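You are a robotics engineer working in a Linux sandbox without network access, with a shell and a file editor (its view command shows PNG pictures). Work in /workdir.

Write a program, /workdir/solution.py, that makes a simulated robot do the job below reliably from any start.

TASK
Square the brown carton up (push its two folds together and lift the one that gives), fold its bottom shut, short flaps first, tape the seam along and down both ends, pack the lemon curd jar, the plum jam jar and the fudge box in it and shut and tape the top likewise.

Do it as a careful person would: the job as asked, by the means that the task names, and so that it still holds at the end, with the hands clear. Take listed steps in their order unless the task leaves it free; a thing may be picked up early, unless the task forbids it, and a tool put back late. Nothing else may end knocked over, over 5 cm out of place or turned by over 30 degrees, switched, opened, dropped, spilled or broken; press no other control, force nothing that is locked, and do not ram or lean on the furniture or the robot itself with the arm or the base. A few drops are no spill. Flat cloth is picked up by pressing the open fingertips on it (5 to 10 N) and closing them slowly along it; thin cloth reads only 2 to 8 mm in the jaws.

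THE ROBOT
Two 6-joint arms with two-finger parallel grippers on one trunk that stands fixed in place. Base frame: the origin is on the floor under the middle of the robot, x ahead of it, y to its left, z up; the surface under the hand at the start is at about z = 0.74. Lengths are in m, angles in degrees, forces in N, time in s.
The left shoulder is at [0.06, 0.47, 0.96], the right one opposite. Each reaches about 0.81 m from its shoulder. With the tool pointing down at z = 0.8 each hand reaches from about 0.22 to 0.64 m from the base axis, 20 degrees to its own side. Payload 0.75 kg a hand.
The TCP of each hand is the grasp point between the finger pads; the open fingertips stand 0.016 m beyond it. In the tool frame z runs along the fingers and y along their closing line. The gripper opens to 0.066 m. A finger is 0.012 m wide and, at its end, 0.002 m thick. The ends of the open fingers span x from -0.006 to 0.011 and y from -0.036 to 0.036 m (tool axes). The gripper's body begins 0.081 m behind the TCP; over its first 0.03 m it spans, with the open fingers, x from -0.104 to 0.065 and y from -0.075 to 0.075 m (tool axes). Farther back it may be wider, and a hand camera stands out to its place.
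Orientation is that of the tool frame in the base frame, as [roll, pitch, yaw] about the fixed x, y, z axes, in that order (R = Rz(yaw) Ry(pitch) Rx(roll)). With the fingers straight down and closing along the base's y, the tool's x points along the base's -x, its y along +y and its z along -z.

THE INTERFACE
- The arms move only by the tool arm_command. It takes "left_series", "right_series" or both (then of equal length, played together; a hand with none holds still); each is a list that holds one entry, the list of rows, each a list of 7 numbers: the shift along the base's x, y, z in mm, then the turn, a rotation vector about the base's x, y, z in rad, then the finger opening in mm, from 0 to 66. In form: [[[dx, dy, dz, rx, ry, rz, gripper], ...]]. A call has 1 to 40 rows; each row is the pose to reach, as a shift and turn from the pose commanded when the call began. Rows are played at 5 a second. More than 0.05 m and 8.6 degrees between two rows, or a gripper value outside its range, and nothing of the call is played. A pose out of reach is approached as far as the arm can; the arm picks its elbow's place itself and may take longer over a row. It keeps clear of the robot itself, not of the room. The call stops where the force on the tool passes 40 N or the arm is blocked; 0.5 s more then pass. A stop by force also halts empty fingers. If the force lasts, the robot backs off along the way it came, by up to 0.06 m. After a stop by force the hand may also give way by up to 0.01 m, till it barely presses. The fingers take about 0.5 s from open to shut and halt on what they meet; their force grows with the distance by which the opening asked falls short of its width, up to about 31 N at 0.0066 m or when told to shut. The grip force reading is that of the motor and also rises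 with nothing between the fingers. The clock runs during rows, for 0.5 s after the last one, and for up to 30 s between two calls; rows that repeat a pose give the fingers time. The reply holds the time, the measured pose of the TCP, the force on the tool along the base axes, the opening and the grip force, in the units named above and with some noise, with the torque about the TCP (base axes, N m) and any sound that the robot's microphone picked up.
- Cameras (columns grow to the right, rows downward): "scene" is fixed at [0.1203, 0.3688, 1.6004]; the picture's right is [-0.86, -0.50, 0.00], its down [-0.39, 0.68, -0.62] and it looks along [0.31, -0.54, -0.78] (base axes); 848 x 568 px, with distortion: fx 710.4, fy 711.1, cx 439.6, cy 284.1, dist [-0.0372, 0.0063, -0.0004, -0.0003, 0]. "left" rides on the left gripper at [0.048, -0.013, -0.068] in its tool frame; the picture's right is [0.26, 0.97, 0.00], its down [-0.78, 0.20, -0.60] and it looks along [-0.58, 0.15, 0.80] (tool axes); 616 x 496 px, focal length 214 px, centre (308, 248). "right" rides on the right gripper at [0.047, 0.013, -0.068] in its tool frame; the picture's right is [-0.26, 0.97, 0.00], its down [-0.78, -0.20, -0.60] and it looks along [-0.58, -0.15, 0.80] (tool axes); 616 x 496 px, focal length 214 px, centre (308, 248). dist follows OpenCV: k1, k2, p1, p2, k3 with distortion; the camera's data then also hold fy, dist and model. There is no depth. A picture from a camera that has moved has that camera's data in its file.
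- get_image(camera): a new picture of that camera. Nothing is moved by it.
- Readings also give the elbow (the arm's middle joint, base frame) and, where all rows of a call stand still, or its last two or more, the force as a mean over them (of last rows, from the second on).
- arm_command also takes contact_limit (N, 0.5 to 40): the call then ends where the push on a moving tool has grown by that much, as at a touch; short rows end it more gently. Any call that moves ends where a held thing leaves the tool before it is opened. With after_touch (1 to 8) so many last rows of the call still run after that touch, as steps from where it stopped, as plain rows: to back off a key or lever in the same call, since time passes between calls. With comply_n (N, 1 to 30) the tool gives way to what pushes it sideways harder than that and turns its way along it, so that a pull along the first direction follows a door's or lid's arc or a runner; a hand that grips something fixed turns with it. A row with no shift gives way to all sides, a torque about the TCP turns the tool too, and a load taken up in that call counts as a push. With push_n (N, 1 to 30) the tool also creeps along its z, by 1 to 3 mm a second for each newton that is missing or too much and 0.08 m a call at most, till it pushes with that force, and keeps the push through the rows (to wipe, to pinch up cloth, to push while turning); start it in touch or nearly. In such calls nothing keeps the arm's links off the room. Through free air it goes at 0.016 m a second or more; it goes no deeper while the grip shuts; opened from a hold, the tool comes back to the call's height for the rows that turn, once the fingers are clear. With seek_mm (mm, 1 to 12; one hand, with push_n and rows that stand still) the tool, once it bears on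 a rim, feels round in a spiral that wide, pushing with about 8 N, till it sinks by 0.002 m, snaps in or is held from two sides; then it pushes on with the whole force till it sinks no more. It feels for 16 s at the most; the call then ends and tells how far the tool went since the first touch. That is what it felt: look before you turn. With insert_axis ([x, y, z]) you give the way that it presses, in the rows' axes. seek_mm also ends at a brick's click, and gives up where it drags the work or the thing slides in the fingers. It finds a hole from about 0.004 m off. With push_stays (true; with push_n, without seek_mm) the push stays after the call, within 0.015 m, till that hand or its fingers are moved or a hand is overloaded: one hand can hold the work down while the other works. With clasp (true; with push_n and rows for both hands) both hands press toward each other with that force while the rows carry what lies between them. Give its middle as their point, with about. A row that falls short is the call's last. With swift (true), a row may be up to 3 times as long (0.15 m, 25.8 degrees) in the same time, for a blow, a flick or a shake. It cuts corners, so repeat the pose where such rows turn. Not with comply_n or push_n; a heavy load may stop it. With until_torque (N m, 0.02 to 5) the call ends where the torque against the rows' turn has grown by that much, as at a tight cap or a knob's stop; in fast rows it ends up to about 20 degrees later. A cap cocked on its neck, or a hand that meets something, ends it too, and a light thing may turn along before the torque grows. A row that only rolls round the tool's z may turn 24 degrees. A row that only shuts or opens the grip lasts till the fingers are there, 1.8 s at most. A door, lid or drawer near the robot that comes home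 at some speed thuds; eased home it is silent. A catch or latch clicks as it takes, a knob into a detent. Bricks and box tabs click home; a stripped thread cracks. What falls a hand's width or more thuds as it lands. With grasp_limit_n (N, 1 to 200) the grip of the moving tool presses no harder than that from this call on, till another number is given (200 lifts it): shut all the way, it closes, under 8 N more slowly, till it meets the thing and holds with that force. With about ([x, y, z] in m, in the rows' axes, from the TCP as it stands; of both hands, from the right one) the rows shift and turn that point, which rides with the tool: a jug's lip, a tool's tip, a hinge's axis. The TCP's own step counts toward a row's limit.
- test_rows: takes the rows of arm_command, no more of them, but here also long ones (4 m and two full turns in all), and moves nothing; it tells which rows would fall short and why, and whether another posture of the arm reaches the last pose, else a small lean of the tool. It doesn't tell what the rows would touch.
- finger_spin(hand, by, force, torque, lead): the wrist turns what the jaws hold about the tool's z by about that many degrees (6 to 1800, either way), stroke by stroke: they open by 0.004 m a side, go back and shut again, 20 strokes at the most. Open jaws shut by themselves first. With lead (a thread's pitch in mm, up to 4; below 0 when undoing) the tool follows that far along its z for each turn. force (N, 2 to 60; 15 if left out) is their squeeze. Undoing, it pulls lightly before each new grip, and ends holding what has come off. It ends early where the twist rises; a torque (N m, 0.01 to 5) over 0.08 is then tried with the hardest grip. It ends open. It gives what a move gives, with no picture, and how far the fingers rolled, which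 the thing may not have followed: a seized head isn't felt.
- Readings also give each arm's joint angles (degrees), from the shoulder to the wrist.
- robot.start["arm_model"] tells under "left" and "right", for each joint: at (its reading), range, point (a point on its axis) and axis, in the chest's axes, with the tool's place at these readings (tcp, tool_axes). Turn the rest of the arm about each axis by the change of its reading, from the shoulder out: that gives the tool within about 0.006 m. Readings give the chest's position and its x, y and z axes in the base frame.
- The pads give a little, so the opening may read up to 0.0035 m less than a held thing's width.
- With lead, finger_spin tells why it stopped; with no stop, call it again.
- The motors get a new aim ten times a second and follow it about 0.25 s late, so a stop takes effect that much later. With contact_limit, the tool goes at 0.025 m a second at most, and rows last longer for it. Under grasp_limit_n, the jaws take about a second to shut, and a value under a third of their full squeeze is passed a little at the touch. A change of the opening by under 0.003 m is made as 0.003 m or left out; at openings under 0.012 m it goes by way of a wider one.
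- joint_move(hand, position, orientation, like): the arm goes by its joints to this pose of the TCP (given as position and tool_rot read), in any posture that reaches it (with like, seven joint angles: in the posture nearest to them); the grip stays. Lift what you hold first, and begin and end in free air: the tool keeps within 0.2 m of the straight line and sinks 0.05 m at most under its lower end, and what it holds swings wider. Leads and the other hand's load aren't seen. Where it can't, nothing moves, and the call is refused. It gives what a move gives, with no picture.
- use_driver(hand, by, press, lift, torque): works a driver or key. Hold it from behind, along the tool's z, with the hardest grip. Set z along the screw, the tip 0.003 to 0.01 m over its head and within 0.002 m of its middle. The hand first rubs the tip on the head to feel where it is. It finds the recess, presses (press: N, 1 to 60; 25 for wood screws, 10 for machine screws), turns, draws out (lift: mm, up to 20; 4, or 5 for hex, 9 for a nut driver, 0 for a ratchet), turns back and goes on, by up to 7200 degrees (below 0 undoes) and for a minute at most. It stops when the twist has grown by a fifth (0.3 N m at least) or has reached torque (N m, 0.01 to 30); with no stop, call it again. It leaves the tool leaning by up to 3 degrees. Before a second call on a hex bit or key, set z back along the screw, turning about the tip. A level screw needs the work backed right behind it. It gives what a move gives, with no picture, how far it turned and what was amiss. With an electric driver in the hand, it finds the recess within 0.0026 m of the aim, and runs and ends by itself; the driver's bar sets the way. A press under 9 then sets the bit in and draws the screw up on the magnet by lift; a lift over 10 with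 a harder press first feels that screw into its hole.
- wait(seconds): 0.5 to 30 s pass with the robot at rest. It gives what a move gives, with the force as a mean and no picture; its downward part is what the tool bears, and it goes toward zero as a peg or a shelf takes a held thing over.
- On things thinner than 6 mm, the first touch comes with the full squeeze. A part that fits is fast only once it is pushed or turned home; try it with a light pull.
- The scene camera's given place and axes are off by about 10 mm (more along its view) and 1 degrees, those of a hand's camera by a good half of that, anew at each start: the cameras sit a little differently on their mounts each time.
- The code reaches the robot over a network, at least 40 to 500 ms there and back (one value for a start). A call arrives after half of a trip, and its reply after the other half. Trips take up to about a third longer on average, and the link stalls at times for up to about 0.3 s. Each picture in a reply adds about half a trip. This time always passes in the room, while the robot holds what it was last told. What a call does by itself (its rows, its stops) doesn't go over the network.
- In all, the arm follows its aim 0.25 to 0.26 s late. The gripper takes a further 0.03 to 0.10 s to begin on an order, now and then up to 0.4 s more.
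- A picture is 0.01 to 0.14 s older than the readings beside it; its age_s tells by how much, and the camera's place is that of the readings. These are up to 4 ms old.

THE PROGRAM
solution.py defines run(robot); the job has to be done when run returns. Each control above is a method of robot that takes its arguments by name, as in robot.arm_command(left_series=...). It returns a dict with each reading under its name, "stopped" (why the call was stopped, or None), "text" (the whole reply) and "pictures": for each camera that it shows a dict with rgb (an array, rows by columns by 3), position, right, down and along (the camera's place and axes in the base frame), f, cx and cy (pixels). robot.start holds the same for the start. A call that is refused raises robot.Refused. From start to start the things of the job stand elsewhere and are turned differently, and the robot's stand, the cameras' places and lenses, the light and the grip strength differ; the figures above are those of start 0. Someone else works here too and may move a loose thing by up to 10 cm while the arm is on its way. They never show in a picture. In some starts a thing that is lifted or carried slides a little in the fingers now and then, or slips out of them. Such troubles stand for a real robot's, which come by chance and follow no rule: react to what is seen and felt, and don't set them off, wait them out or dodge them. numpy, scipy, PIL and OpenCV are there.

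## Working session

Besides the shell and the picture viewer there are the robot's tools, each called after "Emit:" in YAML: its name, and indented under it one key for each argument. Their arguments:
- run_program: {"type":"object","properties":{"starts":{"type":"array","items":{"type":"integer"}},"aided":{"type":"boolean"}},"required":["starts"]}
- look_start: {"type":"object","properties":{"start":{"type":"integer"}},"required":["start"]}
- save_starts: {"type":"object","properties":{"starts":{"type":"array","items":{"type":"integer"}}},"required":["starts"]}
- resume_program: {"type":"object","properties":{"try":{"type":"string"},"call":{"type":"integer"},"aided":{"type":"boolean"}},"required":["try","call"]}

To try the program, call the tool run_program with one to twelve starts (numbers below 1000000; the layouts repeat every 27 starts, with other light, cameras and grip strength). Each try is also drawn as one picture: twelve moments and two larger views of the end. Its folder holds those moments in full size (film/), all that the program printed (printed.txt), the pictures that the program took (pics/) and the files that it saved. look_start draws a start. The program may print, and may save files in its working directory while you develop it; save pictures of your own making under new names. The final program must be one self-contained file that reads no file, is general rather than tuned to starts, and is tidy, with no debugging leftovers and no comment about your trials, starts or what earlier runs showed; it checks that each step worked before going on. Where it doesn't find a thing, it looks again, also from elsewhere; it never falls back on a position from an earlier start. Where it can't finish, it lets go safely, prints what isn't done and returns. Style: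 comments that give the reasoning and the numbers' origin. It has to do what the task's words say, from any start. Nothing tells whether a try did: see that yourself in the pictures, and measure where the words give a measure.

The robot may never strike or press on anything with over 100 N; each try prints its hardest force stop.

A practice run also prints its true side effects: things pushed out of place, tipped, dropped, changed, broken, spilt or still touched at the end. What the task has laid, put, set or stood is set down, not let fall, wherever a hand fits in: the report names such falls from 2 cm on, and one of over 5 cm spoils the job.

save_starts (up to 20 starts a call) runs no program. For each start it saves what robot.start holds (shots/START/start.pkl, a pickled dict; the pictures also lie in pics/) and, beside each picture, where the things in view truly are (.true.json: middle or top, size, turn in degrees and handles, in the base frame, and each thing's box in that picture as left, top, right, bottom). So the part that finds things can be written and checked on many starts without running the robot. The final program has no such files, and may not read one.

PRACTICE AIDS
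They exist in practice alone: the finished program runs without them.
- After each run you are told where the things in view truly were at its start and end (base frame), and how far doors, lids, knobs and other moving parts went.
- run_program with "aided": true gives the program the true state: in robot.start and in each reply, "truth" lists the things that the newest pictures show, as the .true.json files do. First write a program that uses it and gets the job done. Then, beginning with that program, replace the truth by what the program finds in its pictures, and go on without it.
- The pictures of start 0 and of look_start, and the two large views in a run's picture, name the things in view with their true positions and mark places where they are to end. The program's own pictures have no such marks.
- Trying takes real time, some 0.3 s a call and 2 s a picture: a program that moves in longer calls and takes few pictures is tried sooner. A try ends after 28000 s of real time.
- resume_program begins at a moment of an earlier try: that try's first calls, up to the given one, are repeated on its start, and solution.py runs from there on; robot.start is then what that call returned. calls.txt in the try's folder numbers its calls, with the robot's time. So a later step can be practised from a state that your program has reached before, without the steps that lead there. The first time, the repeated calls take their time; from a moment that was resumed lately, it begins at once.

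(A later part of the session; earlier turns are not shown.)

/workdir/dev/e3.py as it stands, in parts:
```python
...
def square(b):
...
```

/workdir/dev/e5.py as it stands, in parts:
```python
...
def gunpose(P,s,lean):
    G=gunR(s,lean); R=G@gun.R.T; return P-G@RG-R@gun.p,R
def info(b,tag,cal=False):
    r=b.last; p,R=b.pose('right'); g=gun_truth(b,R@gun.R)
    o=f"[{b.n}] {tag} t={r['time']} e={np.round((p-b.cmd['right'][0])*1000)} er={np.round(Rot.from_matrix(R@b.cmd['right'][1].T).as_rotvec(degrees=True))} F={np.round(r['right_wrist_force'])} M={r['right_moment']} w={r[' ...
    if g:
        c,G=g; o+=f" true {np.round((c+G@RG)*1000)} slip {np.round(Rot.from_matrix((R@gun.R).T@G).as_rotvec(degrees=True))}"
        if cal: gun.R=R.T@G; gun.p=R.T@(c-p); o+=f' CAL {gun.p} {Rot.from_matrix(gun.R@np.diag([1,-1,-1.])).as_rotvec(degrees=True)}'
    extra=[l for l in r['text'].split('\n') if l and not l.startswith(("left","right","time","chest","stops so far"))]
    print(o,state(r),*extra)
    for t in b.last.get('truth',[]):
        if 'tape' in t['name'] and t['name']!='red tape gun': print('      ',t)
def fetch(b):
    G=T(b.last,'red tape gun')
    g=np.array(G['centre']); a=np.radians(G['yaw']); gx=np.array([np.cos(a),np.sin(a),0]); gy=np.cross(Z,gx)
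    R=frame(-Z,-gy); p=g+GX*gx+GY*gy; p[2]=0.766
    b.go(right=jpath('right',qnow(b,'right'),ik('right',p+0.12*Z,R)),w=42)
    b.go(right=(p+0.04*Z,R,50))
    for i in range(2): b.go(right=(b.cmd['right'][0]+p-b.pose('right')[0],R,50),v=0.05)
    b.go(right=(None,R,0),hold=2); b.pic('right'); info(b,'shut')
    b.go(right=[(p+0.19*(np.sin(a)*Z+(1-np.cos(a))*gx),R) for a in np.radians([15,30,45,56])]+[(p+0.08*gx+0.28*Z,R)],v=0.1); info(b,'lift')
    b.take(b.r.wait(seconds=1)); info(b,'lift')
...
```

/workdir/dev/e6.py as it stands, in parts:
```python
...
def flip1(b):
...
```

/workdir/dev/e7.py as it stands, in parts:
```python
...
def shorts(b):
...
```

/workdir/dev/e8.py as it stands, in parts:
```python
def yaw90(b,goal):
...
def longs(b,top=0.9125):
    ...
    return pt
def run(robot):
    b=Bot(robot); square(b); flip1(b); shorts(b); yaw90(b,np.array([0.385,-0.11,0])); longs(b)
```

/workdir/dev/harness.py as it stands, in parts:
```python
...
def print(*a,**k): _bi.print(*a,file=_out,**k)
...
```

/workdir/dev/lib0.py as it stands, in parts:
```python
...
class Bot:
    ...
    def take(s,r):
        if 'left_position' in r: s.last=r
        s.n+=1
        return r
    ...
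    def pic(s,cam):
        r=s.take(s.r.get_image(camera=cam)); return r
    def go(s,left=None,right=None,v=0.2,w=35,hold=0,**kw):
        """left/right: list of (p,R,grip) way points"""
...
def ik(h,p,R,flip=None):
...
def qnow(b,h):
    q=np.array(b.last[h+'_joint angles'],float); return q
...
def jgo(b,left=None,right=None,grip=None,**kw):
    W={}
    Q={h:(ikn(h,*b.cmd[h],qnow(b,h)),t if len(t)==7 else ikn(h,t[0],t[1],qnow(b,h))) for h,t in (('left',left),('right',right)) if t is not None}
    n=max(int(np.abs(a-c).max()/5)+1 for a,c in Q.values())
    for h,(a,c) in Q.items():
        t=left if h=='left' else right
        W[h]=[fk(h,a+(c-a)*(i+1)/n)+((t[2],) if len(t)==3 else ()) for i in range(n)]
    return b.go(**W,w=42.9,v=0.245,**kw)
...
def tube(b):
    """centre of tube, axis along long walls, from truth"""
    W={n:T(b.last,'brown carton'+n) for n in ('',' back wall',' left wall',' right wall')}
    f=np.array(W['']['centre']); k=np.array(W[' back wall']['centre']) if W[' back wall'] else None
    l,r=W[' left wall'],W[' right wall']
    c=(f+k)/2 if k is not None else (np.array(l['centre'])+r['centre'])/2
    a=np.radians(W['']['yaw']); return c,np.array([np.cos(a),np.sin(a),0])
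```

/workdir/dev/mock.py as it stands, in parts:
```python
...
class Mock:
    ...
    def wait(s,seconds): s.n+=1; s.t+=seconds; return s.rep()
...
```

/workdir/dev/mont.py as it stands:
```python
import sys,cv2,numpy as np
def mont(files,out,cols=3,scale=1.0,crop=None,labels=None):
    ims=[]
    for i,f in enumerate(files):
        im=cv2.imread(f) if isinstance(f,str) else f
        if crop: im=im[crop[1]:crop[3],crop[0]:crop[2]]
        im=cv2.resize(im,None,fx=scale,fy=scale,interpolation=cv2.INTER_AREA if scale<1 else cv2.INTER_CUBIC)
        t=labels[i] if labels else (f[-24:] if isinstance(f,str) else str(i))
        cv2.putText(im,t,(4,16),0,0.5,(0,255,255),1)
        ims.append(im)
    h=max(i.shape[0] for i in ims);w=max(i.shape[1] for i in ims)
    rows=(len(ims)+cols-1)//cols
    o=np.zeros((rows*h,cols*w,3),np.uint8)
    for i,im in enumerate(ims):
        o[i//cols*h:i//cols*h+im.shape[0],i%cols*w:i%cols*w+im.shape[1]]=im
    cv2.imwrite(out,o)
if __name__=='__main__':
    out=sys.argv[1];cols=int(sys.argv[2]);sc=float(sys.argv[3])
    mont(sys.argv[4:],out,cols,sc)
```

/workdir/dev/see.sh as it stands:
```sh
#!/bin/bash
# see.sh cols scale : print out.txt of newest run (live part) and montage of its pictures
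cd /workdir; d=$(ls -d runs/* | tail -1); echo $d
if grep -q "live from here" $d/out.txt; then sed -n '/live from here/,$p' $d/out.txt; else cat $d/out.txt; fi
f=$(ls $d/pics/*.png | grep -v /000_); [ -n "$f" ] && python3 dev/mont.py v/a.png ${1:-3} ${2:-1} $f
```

View /workdir/v/a.png

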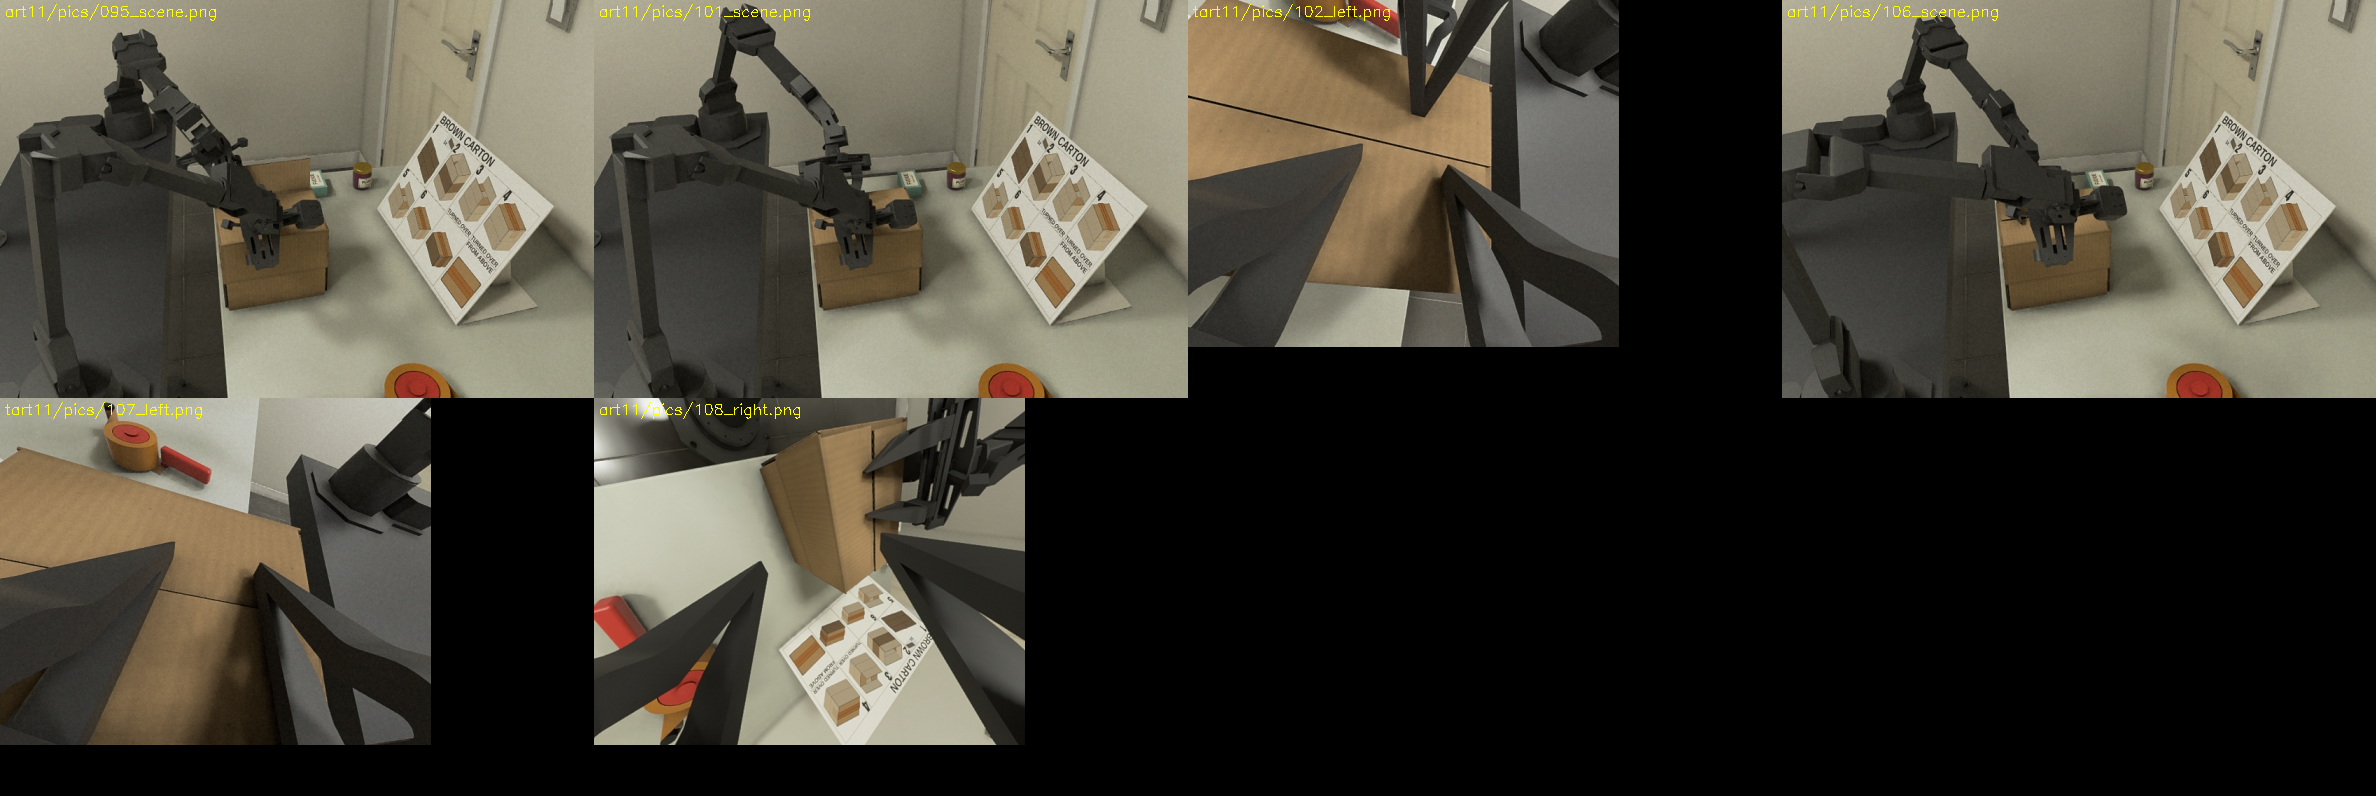

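```bash
cd /workdir; cat > dev/e11.py <<'E'
def pre(robot):
    b=Bot(robot); square(b); flip1(b); shorts(b); yaw90(b,np.array([0.385,-0.11,0])); pt=longs(b)
    c,u=tube(b); u=u*np.sign(u[0]); c[2]=0.9145
    fetch(b); s=-u
    A=gunpose(c+0.16*u+0.05*Z,s,0); print(ik('right',*A,False),qnow(b,'right'))
    b.go(right=(b.cmd['right'][0]+[0,0,0.08],None))
    jgo(b,right=ik('right',*A,False))
    b.pic('scene'); b.pic('left'); b.take(b.r.wait(seconds=0.5)); info(b,'upright',True)
    return b,c,u,pt
def run(robot):
    b,c,u,pt=pre(robot); s=-u
    def G(x,z,lean): return gunpose(c+x*u+z*Z,s,lean)
    b.go(right=G(0.14,-0.04,-3),v=0.1); info(b,'beside')
    for x in (0.125,0.118,0.11,0.10):
        b.go(right=G(x,-0.04,-3),v=0.05); info(b,f'touch {x}')
    b.pic('scene')
    for z in (-0.02,0.0):
        b.go(right=G(0.105,z,-3),v=0.05); info(b,f'up {z}')
    b.go(right=[G(0.105,0.01,5),G(0.09,0.005,15)],v=0.05); info(b,f'edge')
    b.go(right=[G(0.05,0.0,25)],v=0.05); info(b,f'top')
    b.pic('scene'); b.pic('left')
E
sed -i 's/^def run(robot):/def run5(robot):/' dev/e5.py
sed -i "s/b.go(right=jpath('right',qnow(b,'right'),ik('right',p+0.12\*Z,R)),w=42)/jgo(b,right=ik('right',p+0.12*Z,R,False))/" dev/e5.py
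bash dev/mk.sh "dev/lib0.py dev/e3.py dev/e6.py dev/e7.py dev/e8.py dev/e5.py dev/e11.py" 037_start11 83; tail -2 runs/037_start11/calls.txt
```

```text
82 133.7 s get_image
83 134.8 s wait
```

Emit:
resume_program:
  try: "037_start11"
  call: 83
  aided: true

```text
start 11: the program ran to its end; ended at 154 s after 9 calls; force stops 0; side effects: gift carton front bottom is still touched; gift gun is still touched; gift carton back bottom is still touched; picture: runs/038_start11/film.png
truly, at the start (base frame, m): brown carton middle [0.494, -0.057, 0.742], turned -88.0 degrees; lemon curd jar middle [0.336, 0.157, 0.772], turned 67.0 degrees; brown carton inside top [0.452, -0.058, 0.818], turned -88.0 degrees; plum jam jar middle [0.69, 0.217, 0.772], turned 40.0 degrees; fudge box middle [0.558, 0.223, 0.757], turned 90.0 degrees; brown carton left bottom flap middle [0.411, -0.029, 0.748], turned to 0.0 degrees (shut 90.0, open 0.0); brown carton front bottom flap middle [0.408, -0.06, 0.742], turned to 0.0 degrees (shut 90.0, open 0.0); brown carton back bottom flap middle [0.413, -0.209, 0.751], turned to 0.0 degrees (shut 90.0, open 0.0); brown carton left wall middle [0.493, -0.027, 0.748], turned to 2.0 degrees (shut 90.0, open 0.0); brown carton right bottom flap middle [0.418, -0.239, 0.744], turned to -0.0 degrees (shut 90.0, open 0.0); brown carton back wall middle [0.499, -0.207, 0.751], turned to 178.0 degrees (shut 90.0, open 0.0); brown carton left top flap middle [0.576, -0.024, 0.748], turned to 0.0 degrees (shut 90.0, open 0.0); brown carton right wall middle [0.5, -0.237, 0.744], turned to 2.0 degrees (shut 90.0, open 0.0); brown carton front top flap middle [0.581, -0.054, 0.742], turned to 0.0 degrees (shut 90.0, open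 0.0); brown carton back top flap middle [0.586, -0.204, 0.751], turned to 0.0 degrees (shut 90.0, open 0.0)
truly, at the end (base frame, m): brown carton middle [0.395, -0.191, 0.864], turned 3.0 degrees; lemon curd jar middle [0.336, 0.157, 0.772], turned 67.0 degrees; brown carton inside top [0.391, -0.114, 0.906], turned 3.0 degrees; plum jam jar middle [0.69, 0.217, 0.772], turned 40.0 degrees; fudge box middle [0.558, 0.223, 0.757], turned 90.0 degrees; brown carton left bottom flap middle [0.325, -0.119, 0.905], turned to 95.5 degrees (shut 90.0, open 0.0); brown carton front bottom flap middle [0.393, -0.153, 0.912], turned to 90.5 degrees (shut 90.0, open 0.0); brown carton back bottom flap middle [0.394, -0.075, 0.913], turned to 88.2 degrees (shut 90.0, open 0.0); red tape gun middle [0.625, -0.504, 1.021], turned -18.0 degrees; brown carton right bottom flap middle [0.462, -0.109, 0.906], turned to 93.4 degrees (shut 90.0, open 0.0); brown carton back wall middle [0.392, -0.037, 0.864], turned to 91.9 degrees (shut 90.0, open 0.0); brown carton right wall middle [0.5, -0.108, 0.864], turned to 88.1 degrees (shut 90.0, open 0.0); brown carton left top flap middle [0.287, -0.12, 0.781], turned to -0.0 degrees (shut 90.0, open 0.0); brown carton front top flap middle [0.395, -0.19, 0.778], turned to 1.3 degrees (shut 90.0, open 0.0); brown carton back top flap middle [0.392, -0.037, 0.778], turned to -0.2 degrees (shut 90.0, open 0.0); brown carton right top flap middle [0.5, -0.108, 0.782], turned to -0.0 degrees (shut 90.0, open 0.0)
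truly, parts that move: brown carton left bottom flap turns from 90 (shut) to 0 (open) degrees: 0 at the start, 0 to 95.5 on the way, 95.5 at the end; brown carton front bottom flap turns from 90 (shut) to 0 (open) degrees: 0 at the start, 0 to 90.5 on the way, 90.5 at the end; brown carton back bottom flap turns from 90 (shut) to 0 (open) degrees: 0 at the start, 0 to 90.4 on the way, 88.2 at the end; brown carton left wall turns from 90 (shut) to 0 (open) degrees: 2 at the start, 2 to 88.1 on the way, 88.1 at the end; brown carton right bottom flap turns from 90 (shut) to 0 (open) degrees: -0 at the start, -0 to 93.5 on the way, 93.4 at the end; brown carton back wall turns from 90 (shut) to 0 (open) degrees: 178 at the start, 91.9 to 178 on the way, 91.9 at the end; brown carton left top flap turns from 90 (shut) to 0 (open) degrees: 0 at the start, 0 to 0 on the way, -0 at the end; brown carton right wall turns from 90 (shut) to 0 (open) degrees: 2 at the start, 2 to 88.1 on the way, 88.1 at the end
Traceback (most recent call last):
  File "solution.py", line 478, in run
    try: _run(REC)
         ~~~~^^^^^
  File "solution.py", line 416, in run
    b,c,u,pt=pre(robot); s=-u
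             ~~~^^^^^^^
  File "solution.py", line 412, in pre
    jgo(b,right=ik('right',*A,False))
    ~~~^^^^^^^^^^^^^^^^^^^^^^^^^^^^^^
  File "solution.py", line 156, in jgo
    n=max(int(np.abs(a-c).max()/5)+1 for a,c in Q.values())
ValueError: max() iterable argument is empty
```

```bash
cd /workdir; bash dev/see.sh 3 0.9
```

```text
runs/038_start11
======== live from here
[89] shut t=147.3 e=[1. 2. 4.] er=[-0.  2.  0.] F=[-2.  0.  3.] M=[0.19, -0.15, 0.0] w=22.0 ff=32.8 roller est [ 594. -551.  608.] true [ 675. -567.  769.] slip [  1. -55.   0.] C[0.395, -0.191, 0.864] yaw3.0 tilt90 lbf=96 fbf=90 bbf=88 lw=88 rbf=94 rw=88 ftf=1 
[90] lift t=151.7 e=[ 3.  1. -4.] er=[-0.  3.  0.] F=[-15.   1. -10.] M=[-0.04, 0.16, -0.02] w=21.8 ff=33.1 roller est [ 671. -567.  882.] true [ 710. -582.  911.] slip [  3. -13.  -2.] C[0.395, -0.191, 0.864] yaw3.0 tilt90 lbf=96 fbf=90 bbf=88 lw=88 rbf=93 rw=88 ftf=1 
[91] lift t=153.2 e=[ 4.  1. -4.] er=[-0.  3.  0.] F=[-15.   1. -10.] M=[-0.03, 0.12, -0.02] w=21.8 ff=32.9 roller est [ 672. -567.  883.] true [ 712. -582.  913.] slip [ -1. -13.  -3.] C[0.395, -0.191, 0.864] yaw3.0 tilt90 lbf=96 fbf=90 bbf=88 lw=88 rbf=93 rw=88 ftf=1 
None [  -4.2   42.7    0.    27.6   -0.5  112.7 -171.5]
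Traceback (most recent call last):
  File "solution.py", line 478, in run
    try: _run(REC)
         ~~~~^^^^^
  File "solution.py", line 416, in run
    b,c,u,pt=pre(robot); s=-u
             ~~~^^^^^^^
  File "solution.py", line 412, in pre
    jgo(b,right=ik('right',*A,False))
    ~~~^^^^^^^^^^^^^^^^^^^^^^^^^^^^^^
  File "solution.py", line 156, in jgo
    n=max(int(np.abs(a-c).max()/5)+1 for a,c in Q.values())
ValueError: max() iterable argument is empty
```

View /workdir/v/a.png

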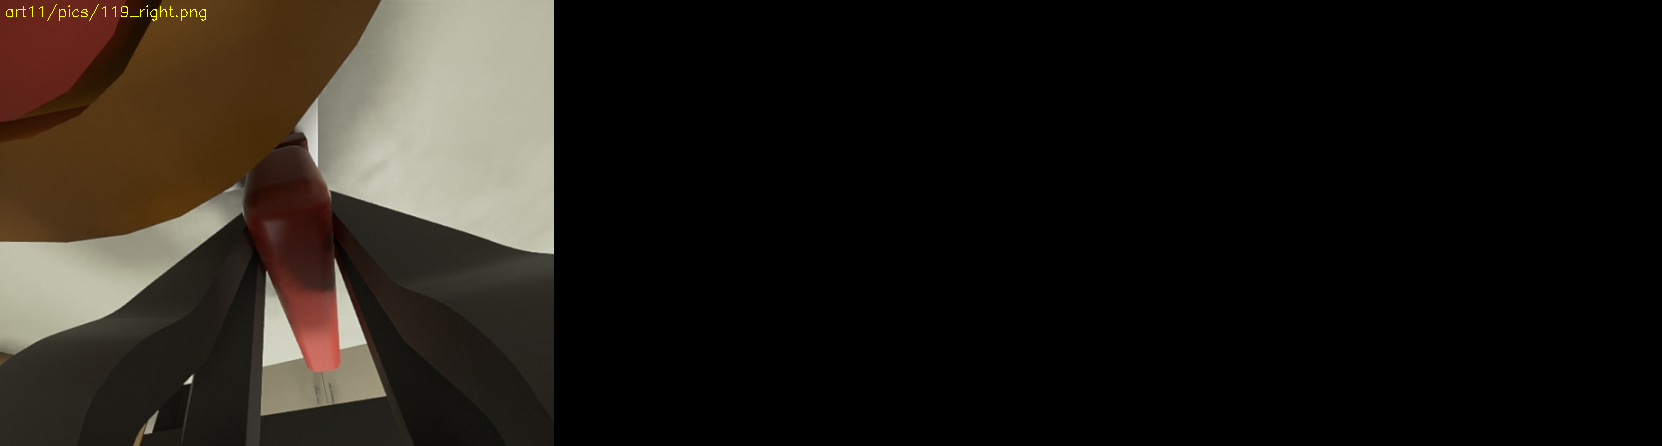

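```bash
cd /workdir; python3 - <<'E'
s=open('dev/e11.py').read()
s=s.replace("fetch(b); s=-u\n","fetch(b); s=-u; info(b,'cal',True)\n").replace("c+0.16*u+0.05*Z,s,0","c+0.14*u-0.02*Z+[0,-0.12,0],s,3").replace("    b.go(right=(b.cmd['right'][0]+[0,0,0.08],None))\n","    b.go(right=(b.cmd['right'][0]+[-0.05,0,0.04],None))\n")
open('dev/e11.py','w').write(s)
E
bash dev/mk.sh "dev/lib0.py dev/e3.py dev/e6.py dev/e7.py dev/e8.py dev/e5.py dev/e11.py" 038_start11 91; tail -2 runs/038_start11/calls.txt
```

```text
91 153.2 s wait
92 154.1 s arm_command
```

Emit:
resume_program:
  try: "038_start11"
  call: 91
  aided: true

```text
start 11: the program ran to its end; ended at 177 s after 17 calls; force stops 4, the hardest at 40 N; side effects: gift gun is still touched; gift carton back bottom is still touched; gift carton front bottom is still touched; picture: runs/039_start11/film.png
truly, at the start (base frame, m): brown carton middle [0.494, -0.057, 0.742], turned -88.0 degrees; lemon curd jar middle [0.336, 0.157, 0.772], turned 67.0 degrees; brown carton inside top [0.452, -0.058, 0.818], turned -88.0 degrees; plum jam jar middle [0.69, 0.217, 0.772], turned 40.0 degrees; fudge box middle [0.558, 0.223, 0.757], turned 90.0 degrees; brown carton left bottom flap middle [0.411, -0.029, 0.748], turned to 0.0 degrees (shut 90.0, open 0.0); brown carton front bottom flap middle [0.408, -0.06, 0.742], turned to 0.0 degrees (shut 90.0, open 0.0); brown carton back bottom flap middle [0.413, -0.209, 0.751], turned to 0.0 degrees (shut 90.0, open 0.0); brown carton left wall middle [0.493, -0.027, 0.748], turned to 2.0 degrees (shut 90.0, open 0.0); brown carton right bottom flap middle [0.418, -0.239, 0.744], turned to -0.0 degrees (shut 90.0, open 0.0); brown carton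 back wall middle [0.499, -0.207, 0.751], turned to 178.0 degrees (shut 90.0, open 0.0); brown carton left top flap middle [0.576, -0.024, 0.748], turned to 0.0 degrees (shut 90.0, open 0.0); brown carton right wall middle [0.5, -0.237, 0.744], turned to 2.0 degrees (shut 90.0, open 0.0); brown carton front top flap middle [0.581, -0.054, 0.742], turned to 0.0 degrees (shut 90.0, open 0.0); brown carton back top flap middle [0.586, -0.204, 0.751], turned to 0.0 degrees (shut 90.0, open 0.0)
truly, at the end (base frame, m): brown carton middle [0.343, -0.192, 0.864], turned 7.0 degrees; lemon curd jar middle [0.336, 0.157, 0.772], turned 67.0 degrees; brown carton inside top [0.333, -0.116, 0.906], turned 7.0 degrees; plum jam jar middle [0.69, 0.217, 0.772], turned 40.0 degrees; fudge box middle [0.558, 0.223, 0.757], turned 90.0 degrees; brown carton front bottom flap middle [0.338, -0.154, 0.918], turned to 80.9 degrees (shut 90.0, open 0.0); brown carton back bottom flap middle [0.335, -0.076, 0.918], turned to 80.6 degrees (shut 90.0, open 0.0); brown carton right bottom flap middle [0.405, -0.105, 0.906], turned to 93.2 degrees (shut 90.0, open 0.0); brown carton left bottom flap middle [0.269, -0.125, 0.905], turned to 94.9 degrees (shut 90.0, open 0.0); red tape gun middle [0.432, -0.11, 1.065], turned 6.0 degrees; brown carton back wall middle [0.33, -0.039, 0.864], turned to 92.6 degrees (shut 90.0, open 0.0); brown carton right wall middle [0.443, -0.102, 0.864], turned to 87.4 degrees (shut 90.0, open 0.0); brown carton left wall middle [0.231, -0.128, 0.864], turned to 87.4 degrees (shut 90.0, open 0.0); brown carton front top flap middle [0.343, -0.191, 0.778], turned to 0.9 degrees (shut 90.0, open 0.0); brown carton right top flap middle [0.443, -0.102,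 0.782], turned to 0.0 degrees (shut 90.0, open 0.0); brown carton left top flap middle [0.231, -0.128, 0.782], turned to -0.0 degrees (shut 90.0, open 0.0)
truly, parts that move: brown carton left bottom flap turns from 90 (shut) to 0 (open) degrees: 0 at the start, 0 to 95.5 on the way, 94.9 at the end; brown carton front bottom flap turns from 90 (shut) to 0 (open) degrees: 0 at the start, 0 to 90.5 on the way, 80.9 at the end; brown carton back bottom flap turns from 90 (shut) to 0 (open) degrees: 0 at the start, 0 to 88.2 on the way, 80.6 at the end; brown carton left wall turns from 90 (shut) to 0 (open) degrees: 2 at the start, 2 to 88.1 on the way, 87.4 at the end; brown carton right bottom flap turns from 90 (shut) to 0 (open) degrees: -0 at the start, -0 to 93.5 on the way, 93.2 at the end; brown carton back wall turns from 90 (shut) to 0 (open) degrees: 178 at the start, 91.9 to 178 on the way, 92.6 at the end; brown carton left top flap turns from 90 (shut) to 0 (open) degrees: 0 at the start, 0 to 0 on the way, -0 at the end; brown carton right wall turns from 90 (shut) to 0 (open) degrees: 2 at the start, 2 to 88.1 on the way, 87.4 at the end
```

```bash
cd /workdir; bash dev/see.sh 3 0.9
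```

```text
runs/039_start11
======== live from here
[91] lift t=153.2 e=[ 4.  1. -4.] er=[-0.  3.  0.] F=[-15.   1. -10.] M=[-0.03, 0.12, -0.02] w=21.8 ff=32.9 roller est [ 672. -567.  883.] true [ 712. -582.  913.] slip [ -1. -13.  -3.] C[0.395, -0.191, 0.864] yaw3.0 tilt90 lbf=96 fbf=90 bbf=88 lw=88 rbf=93 rw=88 ftf=1 
[91] cal t=153.2 e=[ 4.  1. -4.] er=[-0.  3.  0.] F=[-15.   1. -10.] M=[-0.03, 0.12, -0.02] w=21.8 ff=32.9 roller est [ 672. -567.  883.] true [ 712. -582.  913.] slip [ -1. -13.  -3.] CAL [ 0.0483 -0.0167  0.0313] [ -1.793  -41.0207   2.0406] C[0.395, -0.191, 0.864] yaw3.0 tilt90 lbf=96 fbf=90 bbf=88 lw=88 rbf=93 rw=88 ftf=1 
[ 11.8001  29.1142   0.      55.0514  47.6656  82.9749 -83.2851] [  -4.2   42.7    0.    27.6   -0.5  112.7 -171.5]
STOP: stopped in row 2 (right hand): the force on the tool passed its limit at 40 N (the readings are from after the stop); the commanded pose is now the measured one
[96] upright t=160.6 e=[  7.  -0. -14.] er=[-3.  3. -0.] F=[18.  3.  0.] M=[-0.08, 0.21, 0.14] w=21.6 ff=33.0 roller est [ 530. -238.  883.] true [ 533. -242.  874.] slip [-0. -2.  1.] CAL [ 0.053  -0.0159  0.0372] [ -1.4568 -39.3364   0.5641] C[0.395, -0.191, 0.864] yaw3.0 tilt90 lbf=95 fbf=88 bbf=86 lw=88 rbf=93 rw=88 ftf=1 
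[97] beside t=162.2 e=[ -6. -43.   2.] er=[-4. -1. -0.] F=[-6. -2. -6.] M=[0.16, -0.01, -0.07] w=21.6 ff=33.0 roller est [ 531. -163.  877.] true [ 532. -163.  876.] slip [ 1. -0.  0.] C[0.395, -0.191, 0.864] yaw3.0 tilt90 lbf=95 fbf=87 bbf=86 lw=88 rbf=93 rw=88 ftf=1 
STOP: stopped in row 2 (right hand): the force on the tool passed its limit at 40 N (the readings are from after the stop); the commanded pose is now the measured one
[98] touch 0.125 t=163.4 e=[0. 0. 0.] er=[0. 0. 0.] F=[-9. -3. -8.] M=[0.22, -0.17, -0.06] w=21.6 ff=33.2 roller est [ 513. -171.  815.] true [ 515. -170.  814.] slip [2. 0. 0.] C[0.395, -0.191, 0.864] yaw3.0 tilt90 lbf=95 fbf=86 bbf=85 lw=88 rbf=93 rw=88 ftf=1  stopped in row 2 (right hand): the force on the tool passed its limit at 40 N (the readings are from after the stop); the commanded pose is now the measured one
[99] touch 0.118 t=165.6 e=[2. 1. 5.] er=[-0.  0. -1.] F=[-12.  -5.  -8.] M=[0.03, -0.07, -0.14] w=21.6 ff=33.6 roller est [ 512. -108.  879.] true [ 514. -105.  878.] slip [4. 0. 1.] C[0.395, -0.191, 0.864] yaw3.0 tilt90 lbf=95 fbf=85 bbf=84 lw=88 rbf=93 rw=88 ftf=1 
STOP: stopped in row 1 (right hand): the force on the tool passed its limit at 40 N (the readings are from after the stop); the commanded pose is now the measured one
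[100] touch 0.11 t=166.7 e=[0. 0. 0.] er=[0. 0. 0.] F=[ 6.  1. -1.] M=[0.04, -0.04, 0.16] w=21.8 ff=33.2 roller est [ 510. -117.  830.] true [ 514. -116.  829.] slip [1. 0. 1.] C[0.393, -0.191, 0.864] yaw3.0 tilt90 lbf=95 fbf=84 bbf=84 lw=87 rbf=93 rw=87 ftf=1  stopped in row 1 (right hand): the force on the tool passed its limit at 40 N (the readings are from after the stop); the commanded pose is now the measured one
[101] touch 0.1 t=168.5 e=[ 12.  -7. -19.] er=[-1.  0. -0.] F=[23.  8.  0.] M=[-0.19, -0.5, 0.14] w=21.8 ff=32.4 roller est [ 505. -120.  856.] true [ 509. -120.  854.] slip [-0. -0.  1.] C[0.39, -0.192, 0.864] yaw4.0 tilt90 lbf=95 fbf=84 bbf=83 lw=87 rbf=93 rw=87 ftf=1 
[103] up -0.02 t=169.8 e=[ 4. -4. -2.] er=[-0. -0. -0.] F=[-14.  -6. -10.] M=[0.17, -0.32, -0.11] w=21.8 ff=33.0 roller est [ 504. -112.  893.] true [ 509. -110.  890.] slip [3. 0. 1.] C[0.39, -0.192, 0.864] yaw4.0 tilt90 lbf=95 fbf=83 bbf=83 lw=87 rbf=93 rw=87 ftf=1 
[104] up 0.0 t=170.8 e=[  5.  -4. -11.] er=[-0. -0. -0.] F=[-6. -4. -7.] M=[0.19, -0.42, -0.1] w=21.8 ff=33.2 roller est [ 504. -113.  903.] true [ 509. -110.  901.] slip [3. 0. 1.] C[0.39, -0.192, 0.864] yaw4.0 tilt90 lbf=95 fbf=83 bbf=83 lw=88 rbf=93 rw=88 ftf=1 
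STOP: stopped in row 3 (right hand): the force on the tool passed its limit at 40 N (the readings are from after the stop); the commanded pose is now the measured one
[105] edge t=171.9 e=[0. 0. 0.] er=[0. 0. 0.] F=[-14.  -6.  -8.] M=[0.11, -0.42, -0.09] w=21.8 ff=33.0 roller est [ 502. -119.  849.] true [ 508. -116.  847.] slip [4. 0. 1.] C[0.389, -0.193, 0.864] yaw4.0 tilt90 lbf=95 fbf=82 bbf=82 lw=88 rbf=93 rw=88 ftf=1  stopped in row 3 (right hand): the force on the tool passed its limit at 40 N (the readings are from after the stop); the commanded pose is now the measured one
[106] top t=176.2 e=[5. 1. 0.] er=[-1. -0.  1.] F=[11.  4.  1.] M=[-0.09, -0.35, 0.16] w=21.8 ff=32.8 roller est [ 450. -112.  915.] true [ 453. -108.  917.] slip [-1.  1.  2.] C[0.343, -0.192, 0.864] yaw7.0 tilt90 fbf=81 bbf=81 rbf=93 lbf=95 rw=87 lw=87  heard: rip
```

View /workdir/v/a.png

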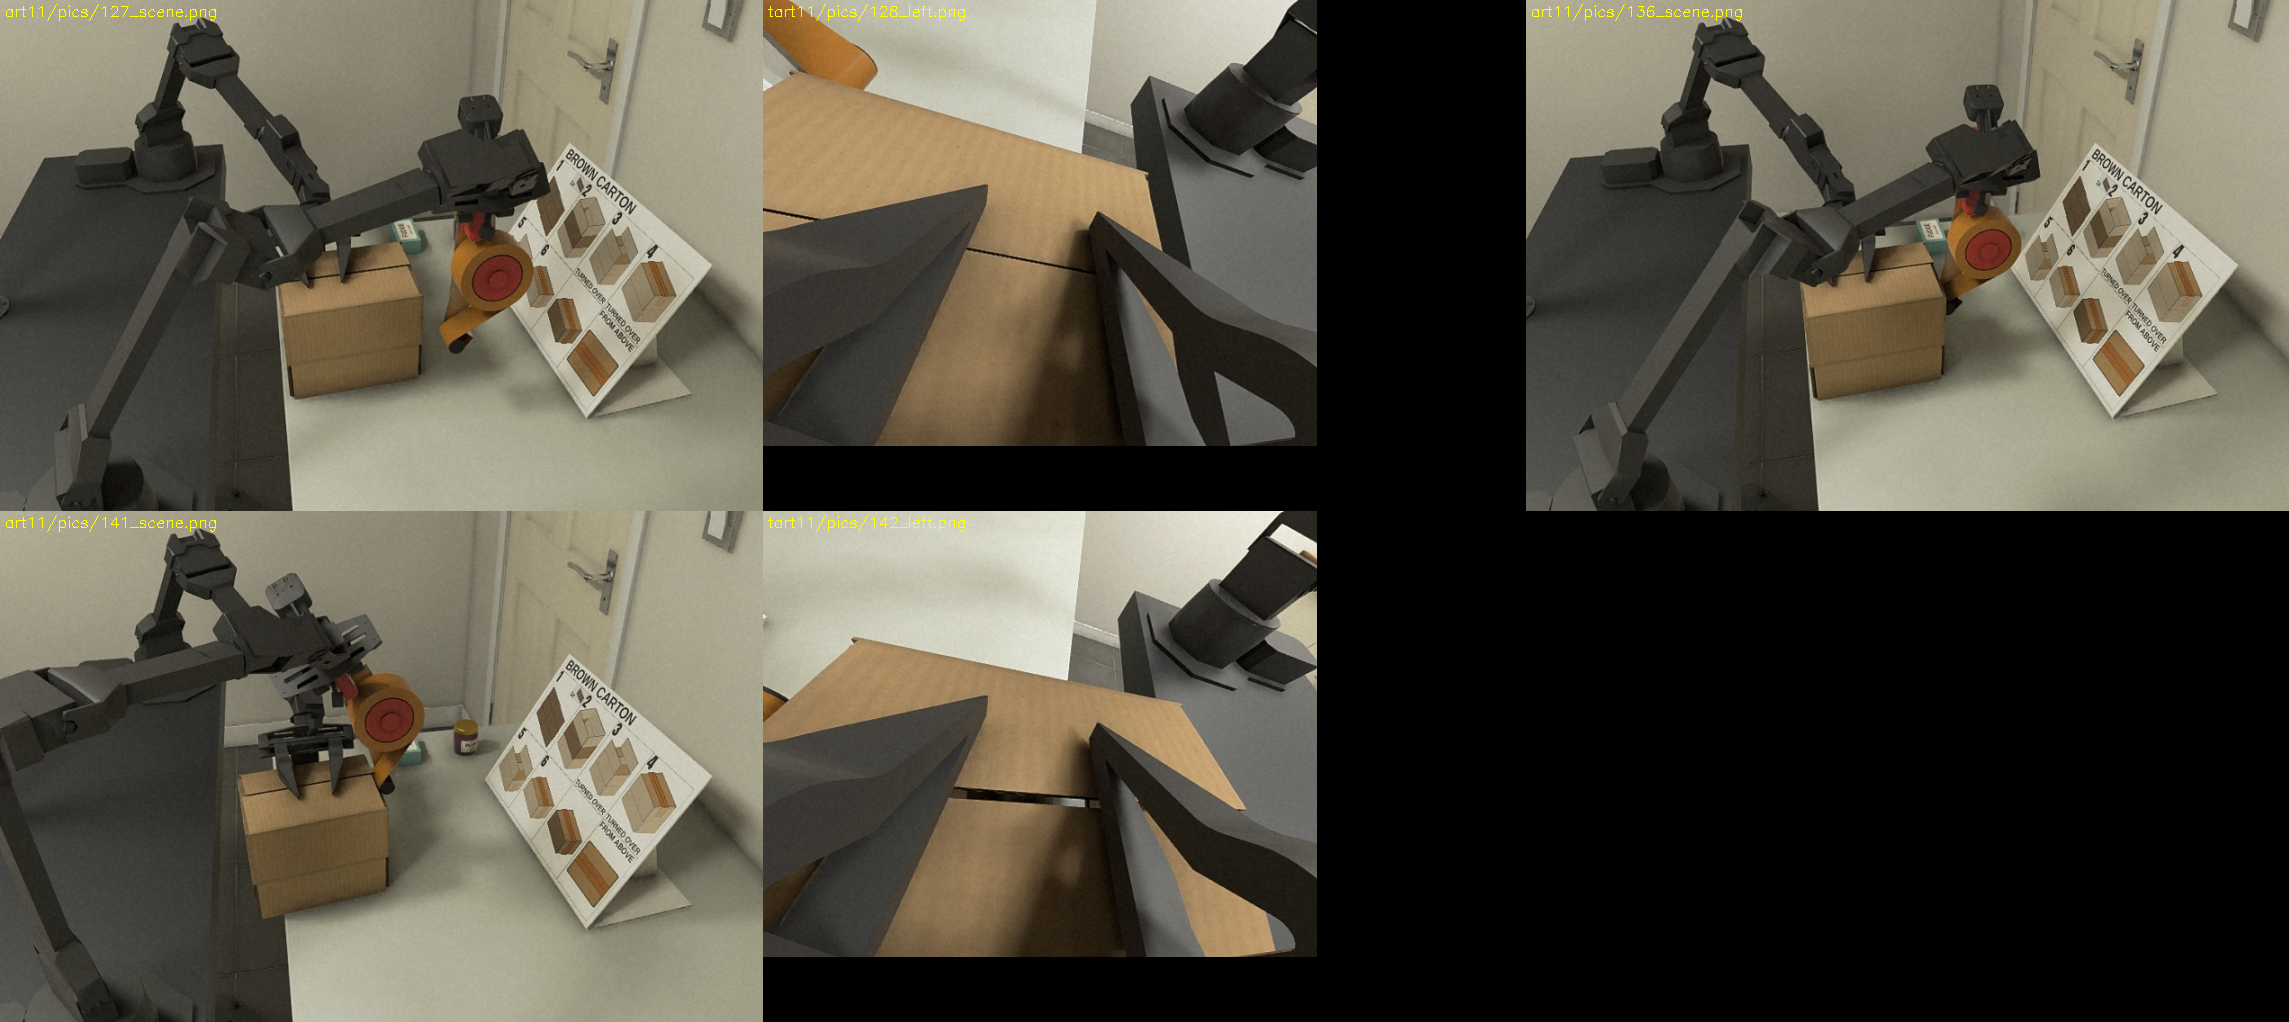

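```bash
cd /workdir; cat > dev/e11.py <<'E'
def pre(robot):
    b=Bot(robot); square(b); flip1(b); shorts(b); yaw90(b,np.array([0.385,-0.11,0])); pt=longs(b)
    c,u=tube(b); u=u*np.sign(u[0]); c[2]=0.9145
    fetch(b); s=-u; info(b,'cal',True)
    A=gunpose(c+0.14*u-0.02*Z+[0,-0.12,0],s,15); print(ik('right',*A,False),qnow(b,'right'))
    jgo(b,right=ik('right',*A,False))
    b.go(left=pt(0.097,0.002,24,-0.04,Fz=13))
    b.pic('scene'); b.take(b.r.wait(seconds=0.5)); info(b,'upright',True)
    return b,c,u,pt
def run(robot):
    b,c,u,pt=pre(robot); s=-u
    def G(x,z,lean): return gunpose(c+x*u+z*Z,s,lean)
    b.go(right=G(0.14,-0.04,15),v=0.1); info(b,'beside')
    for x in (0.125,0.118,0.11):
        b.go(right=G(x,-0.04,15),v=0.05); info(b,f'touch {x}')
    b.pic('scene')
    for z in (-0.02,0.0,0.015):
        b.go(right=G(0.113,z,15),v=0.05); info(b,f'up {z}')
    b.go(right=[G(0.105,0.02,20),G(0.09,0.015,25)],v=0.05); info(b,f'edge')
    b.pic('scene')
    b.go(right=[G(0.07,0.005,25)],v=0.05); info(b,f'top')
    b.go(right=[G(0.04,0.005,25)],v=0.05); info(b,f'top')
    b.pic('scene'); b.pic('left')
E
python3 - <<'E'
s=open('/workdir/dev/e5.py').read()
s=s.replace("""M={r['right_moment']} w={r['right_gripper_width']*1000:.1f} ff={r['right_finger_force']} roller""","""M={r['right_moment']} w={r['right_gripper_width']*1000:.1f} Lz={r['left_position'][2]} LF={np.round(r['left_wrist_force'])} roller""")
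open('/workdir/dev/e5.py','w').write(s)
E
bash dev/mk.sh "dev/lib0.py dev/e3.py dev/e6.py dev/e7.py dev/e8.py dev/e5.py dev/e11.py" 038_start11 91
```

```text
(no output)
```

Emit:
resume_program:
  try: "038_start11"
  call: 91
  aided: true

```text
start 11: the program ran to its end; ended at 172 s after 18 calls; force stops 0; side effects: gift carton front bottom is still touched; gift gun is still touched; picture: runs/040_start11/film.png
truly, at the start (base frame, m): brown carton middle [0.494, -0.057, 0.742], turned -88.0 degrees; lemon curd jar middle [0.336, 0.157, 0.772], turned 67.0 degrees; brown carton inside top [0.452, -0.058, 0.818], turned -88.0 degrees; plum jam jar middle [0.69, 0.217, 0.772], turned 40.0 degrees; fudge box middle [0.558, 0.223, 0.757], turned 90.0 degrees; brown carton left bottom flap middle [0.411, -0.029, 0.748], turned to 0.0 degrees (shut 90.0, open 0.0); brown carton front bottom flap middle [0.408, -0.06, 0.742], turned to 0.0 degrees (shut 90.0, open 0.0); brown carton back bottom flap middle [0.413, -0.209, 0.751], turned to 0.0 degrees (shut 90.0, open 0.0); brown carton left wall middle [0.493, -0.027, 0.748], turned to 2.0 degrees (shut 90.0, open 0.0); brown carton right bottom flap middle [0.418, -0.239, 0.744], turned to -0.0 degrees (shut 90.0, open 0.0); brown carton back wall middle [0.499, -0.207, 0.751], turned to 178.0 degrees (shut 90.0, open 0.0); brown carton left top flap middle [0.576, -0.024, 0.748], turned to 0.0 degrees (shut 90.0, open 0.0); brown carton right wall middle [0.5, -0.237, 0.744], turned to 2.0 degrees (shut 90.0, open 0.0); brown carton front top flap middle [0.581, -0.054, 0.742], turned to 0.0 degrees (shut 90.0, open 0.0); brown carton back top flap middle [0.586, -0.204,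 0.751], turned to 0.0 degrees (shut 90.0, open 0.0)
truly, at the end (base frame, m): brown carton middle [0.387, -0.191, 0.864], turned 5.0 degrees; lemon curd jar middle [0.336, 0.157, 0.772], turned 67.0 degrees; brown carton inside top [0.381, -0.114, 0.906], turned 5.0 degrees; plum jam jar middle [0.69, 0.217, 0.772], turned 40.0 degrees; fudge box middle [0.558, 0.223, 0.757], turned 90.0 degrees; brown carton front bottom flap middle [0.384, -0.153, 0.912], turned to 90.8 degrees (shut 90.0, open 0.0); brown carton left bottom flap middle [0.313, -0.12, 0.903], turned to 97.6 degrees (shut 90.0, open 0.0); brown carton back bottom flap middle [0.379, -0.076, 0.912], turned to 90.6 degrees (shut 90.0, open 0.0); red tape gun middle [0.429, -0.109, 1.072], turned 6.0 degrees; brown carton left wall middle [0.275, -0.123, 0.864], turned to 89.4 degrees (shut 90.0, open 0.0); brown carton right bottom flap middle [0.45, -0.108, 0.904], turned to 95.8 degrees (shut 90.0, open 0.0); brown carton right wall middle [0.488, -0.105, 0.864], turned to 89.4 degrees (shut 90.0, open 0.0); brown carton left top flap middle [0.275, -0.123, 0.781], turned to -0.0 degrees (shut 90.0, open 0.0); brown carton front top flap middle [0.387, -0.19, 0.778], turned to 1.8 degrees (shut 90.0, open 0.0); brown carton right top flap middle [0.488, -0.106, 0.781], turned to -0.0 degrees (shut 90.0, open 0.0)
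truly, parts that move: brown carton left bottom flap turns from 90 (shut) to 0 (open) degrees: 0 at the start, 0 to 97.6 on the way, 97.6 at the end; brown carton front bottom flap turns from 90 (shut) to 0 (open) degrees: 0 at the start, 0 to 90.8 on the way, 90.8 at the end; brown carton back bottom flap turns from 90 (shut) to 0 (open) degrees: 0 at the start, 0 to 90.6 on the way, 90.6 at the end; brown carton left wall turns from 90 (shut) to 0 (open) degrees: 2 at the start, 2 to 89.4 on the way, 89.4 at the end; brown carton right bottom flap turns from 90 (shut) to 0 (open) degrees: -0 at the start, -0 to 95.8 on the way, 95.8 at the end; brown carton back wall turns from 90 (shut) to 0 (open) degrees: 178 at the start, 90.6 to 178 on the way, 90.6 at the end; brown carton left top flap turns from 90 (shut) to 0 (open) degrees: 0 at the start, 0 to 0 on the way, -0 at the end; brown carton right wall turns from 90 (shut) to 0 (open) degrees: 2 at the start, 2 to 89.4 on the way, 89.4 at the end
```

```bash
cd /workdir; bash dev/see.sh 3 0.9 | tail -n +5
```

```text
[ 13.1991  13.8155   0.      79.9342  49.6467  67.7055 -98.9318] [  -4.2   42.7    0.    27.6   -0.5  112.7 -171.5]
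[95] upright t=159.6 e=[  7.  -0. -18.] er=[-0.  4.  1.] F=[ 9.  1. -4.] M=[-0.05, 0.26, 0.15] w=21.8 Lz=0.9188 LF=[-2.  2. 19.] roller est [ 528. -228.  876.] true [ 532. -234.  868.] slip [-1. -3.  2.] CAL [ 0.0521 -0.0135  0.0363] [ -1.7816 -38.3811  -0.0935] C[0.395, -0.191, 0.864] yaw3.0 tilt90 lbf=96 fbf=90 bbf=88 lw=88 rbf=93 rw=88 ftf=1 
[96] beside t=161.4 e=[  0.  -0. -10.] er=[-0.  2.  1.] F=[-10.  -5.  -6.] M=[0.07, 0.31, 0.16] w=21.8 Lz=0.9187 LF=[-3.  2. 19.] roller est [ 525. -109.  864.] true [ 525. -108.  864.] slip [ 1.  0. -0.] C[0.395, -0.191, 0.864] yaw3.0 tilt90 lbf=96 fbf=90 bbf=88 lw=88 rbf=93 rw=88 ftf=1 
[97] touch 0.125 t=162.4 e=[  7.   0. -23.] er=[-1.  3.  0.] F=[13.  6. -3.] M=[-0.12, 0.22, 0.13] w=21.6 Lz=0.9187 LF=[-2.  3. 19.] roller est [ 514. -111.  851.] true [ 514. -112.  850.] slip [-1.  0.  0.] C[0.395, -0.191, 0.864] yaw3.0 tilt90 lbf=96 fbf=90 bbf=88 lw=88 rbf=93 rw=88 ftf=1 
[98] touch 0.118 t=163.2 e=[ 11.  -2. -22.] er=[-1.  2.  1.] F=[15.  6. -3.] M=[0.0, -0.08, 0.06] w=21.8 Lz=0.9187 LF=[-2.  3. 19.] roller est [ 514. -114.  852.] true [ 514. -114.  851.] slip [ 2. -0. -0.] C[0.395, -0.191, 0.864] yaw3.0 tilt90 lbf=96 fbf=90 bbf=88 lw=88 rbf=93 rw=88 ftf=1 
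[99] touch 0.11 t=164.0 e=[ 15.  -5. -21.] er=[-1.  1.  1.] F=[17.  6. -2.] M=[0.09, -0.37, 0.07] w=21.8 Lz=0.9188 LF=[-2.  3. 19.] roller est [ 514. -119.  854.] true [ 516. -115.  853.] slip [1. 1. 1.] C[0.395, -0.191, 0.864] yaw3.0 tilt90 lbf=96 fbf=90 bbf=88 lw=88 rbf=93 rw=88 ftf=1 
[101] up -0.02 t=165.3 e=[ 11.  -5. -23.] er=[-1.  2.  1.] F=[ 0.  1. -7.] M=[0.21, -0.36, -0.15] w=21.8 Lz=0.9188 LF=[-2.  2. 19.] roller est [ 512. -118.  871.] true [ 513. -115.  870.] slip [-1.  1.  0.] C[0.395, -0.191, 0.864] yaw3.0 tilt90 lbf=96 fbf=90 bbf=88 lw=88 rbf=93 rw=88 ftf=1 
[102] up 0.0 t=166.3 e=[ 11.  -4. -21.] er=[-1.  2.  0.] F=[-1. -1. -8.] M=[0.18, -0.22, -0.16] w=21.8 Lz=0.9187 LF=[-2.  3. 19.] roller est [ 511. -117.  894.] true [ 514. -114.  892.] slip [1. 1. 0.] C[0.395, -0.191, 0.864] yaw3.0 tilt90 lbf=96 fbf=90 bbf=88 lw=88 rbf=93 rw=88 ftf=1 
[103] up 0.015 t=167.3 e=[ 10.  -3. -16.] er=[-1.  2.  0.] F=[-4. -4. -9.] M=[0.19, -0.16, -0.11] w=21.8 Lz=0.9187 LF=[-3.  2. 19.] roller est [ 510. -115.  913.] true [ 513. -112.  912.] slip [1. 1. 1.] C[0.395, -0.191, 0.864] yaw3.0 tilt90 lbf=96 fbf=90 bbf=88 lw=88 rbf=93 rw=88 ftf=1 
[104] edge t=169.3 e=[ 19.  -7. -13.] er=[-2. -0.  1.] F=[14.  5. -0.] M=[0.01, -0.64, 0.1] w=21.8 Lz=0.9187 LF=[-2.  3. 19.] roller est [ 504. -123.  917.] true [ 509. -115.  919.] slip [-0.  2.  2.] C[0.395, -0.191, 0.864] yaw3.0 tilt90 lbf=96 fbf=90 bbf=88 lw=88 rbf=93 rw=88 ftf=1  heard: rip
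[106] top t=170.6 e=[ 22. -10.  -9.] er=[-2. -2.  1.] F=[15.  6.  2.] M=[-0.11, -0.87, 0.1] w=22.9 Lz=0.9187 LF=[-3.  3. 19.] roller est [ 492. -127.  913.] true [ 508. -115.  918.] slip [0. 3. 6.] C[0.395, -0.191, 0.864] yaw3.0 tilt90 lbf=96 fbf=91 bbf=88 lw=88 rbf=93 rw=88 ftf=1 
[107] top t=171.8 e=[ 6.  2. -0.] er=[-1. -0.  2.] F=[7. 5. 5.] M=[-0.05, -0.27, 0.15] w=22.7 Lz=0.9186 LF=[-3.  4. 19.] roller est [ 441. -109.  920.] true [ 460. -106.  926.] slip [0. 1. 6.] C[0.387, -0.191, 0.864] yaw5.0 tilt90 fbf=91 lbf=98 bbf=91 lw=89 rbf=96 rw=89 ftf=2  heard: rip
```

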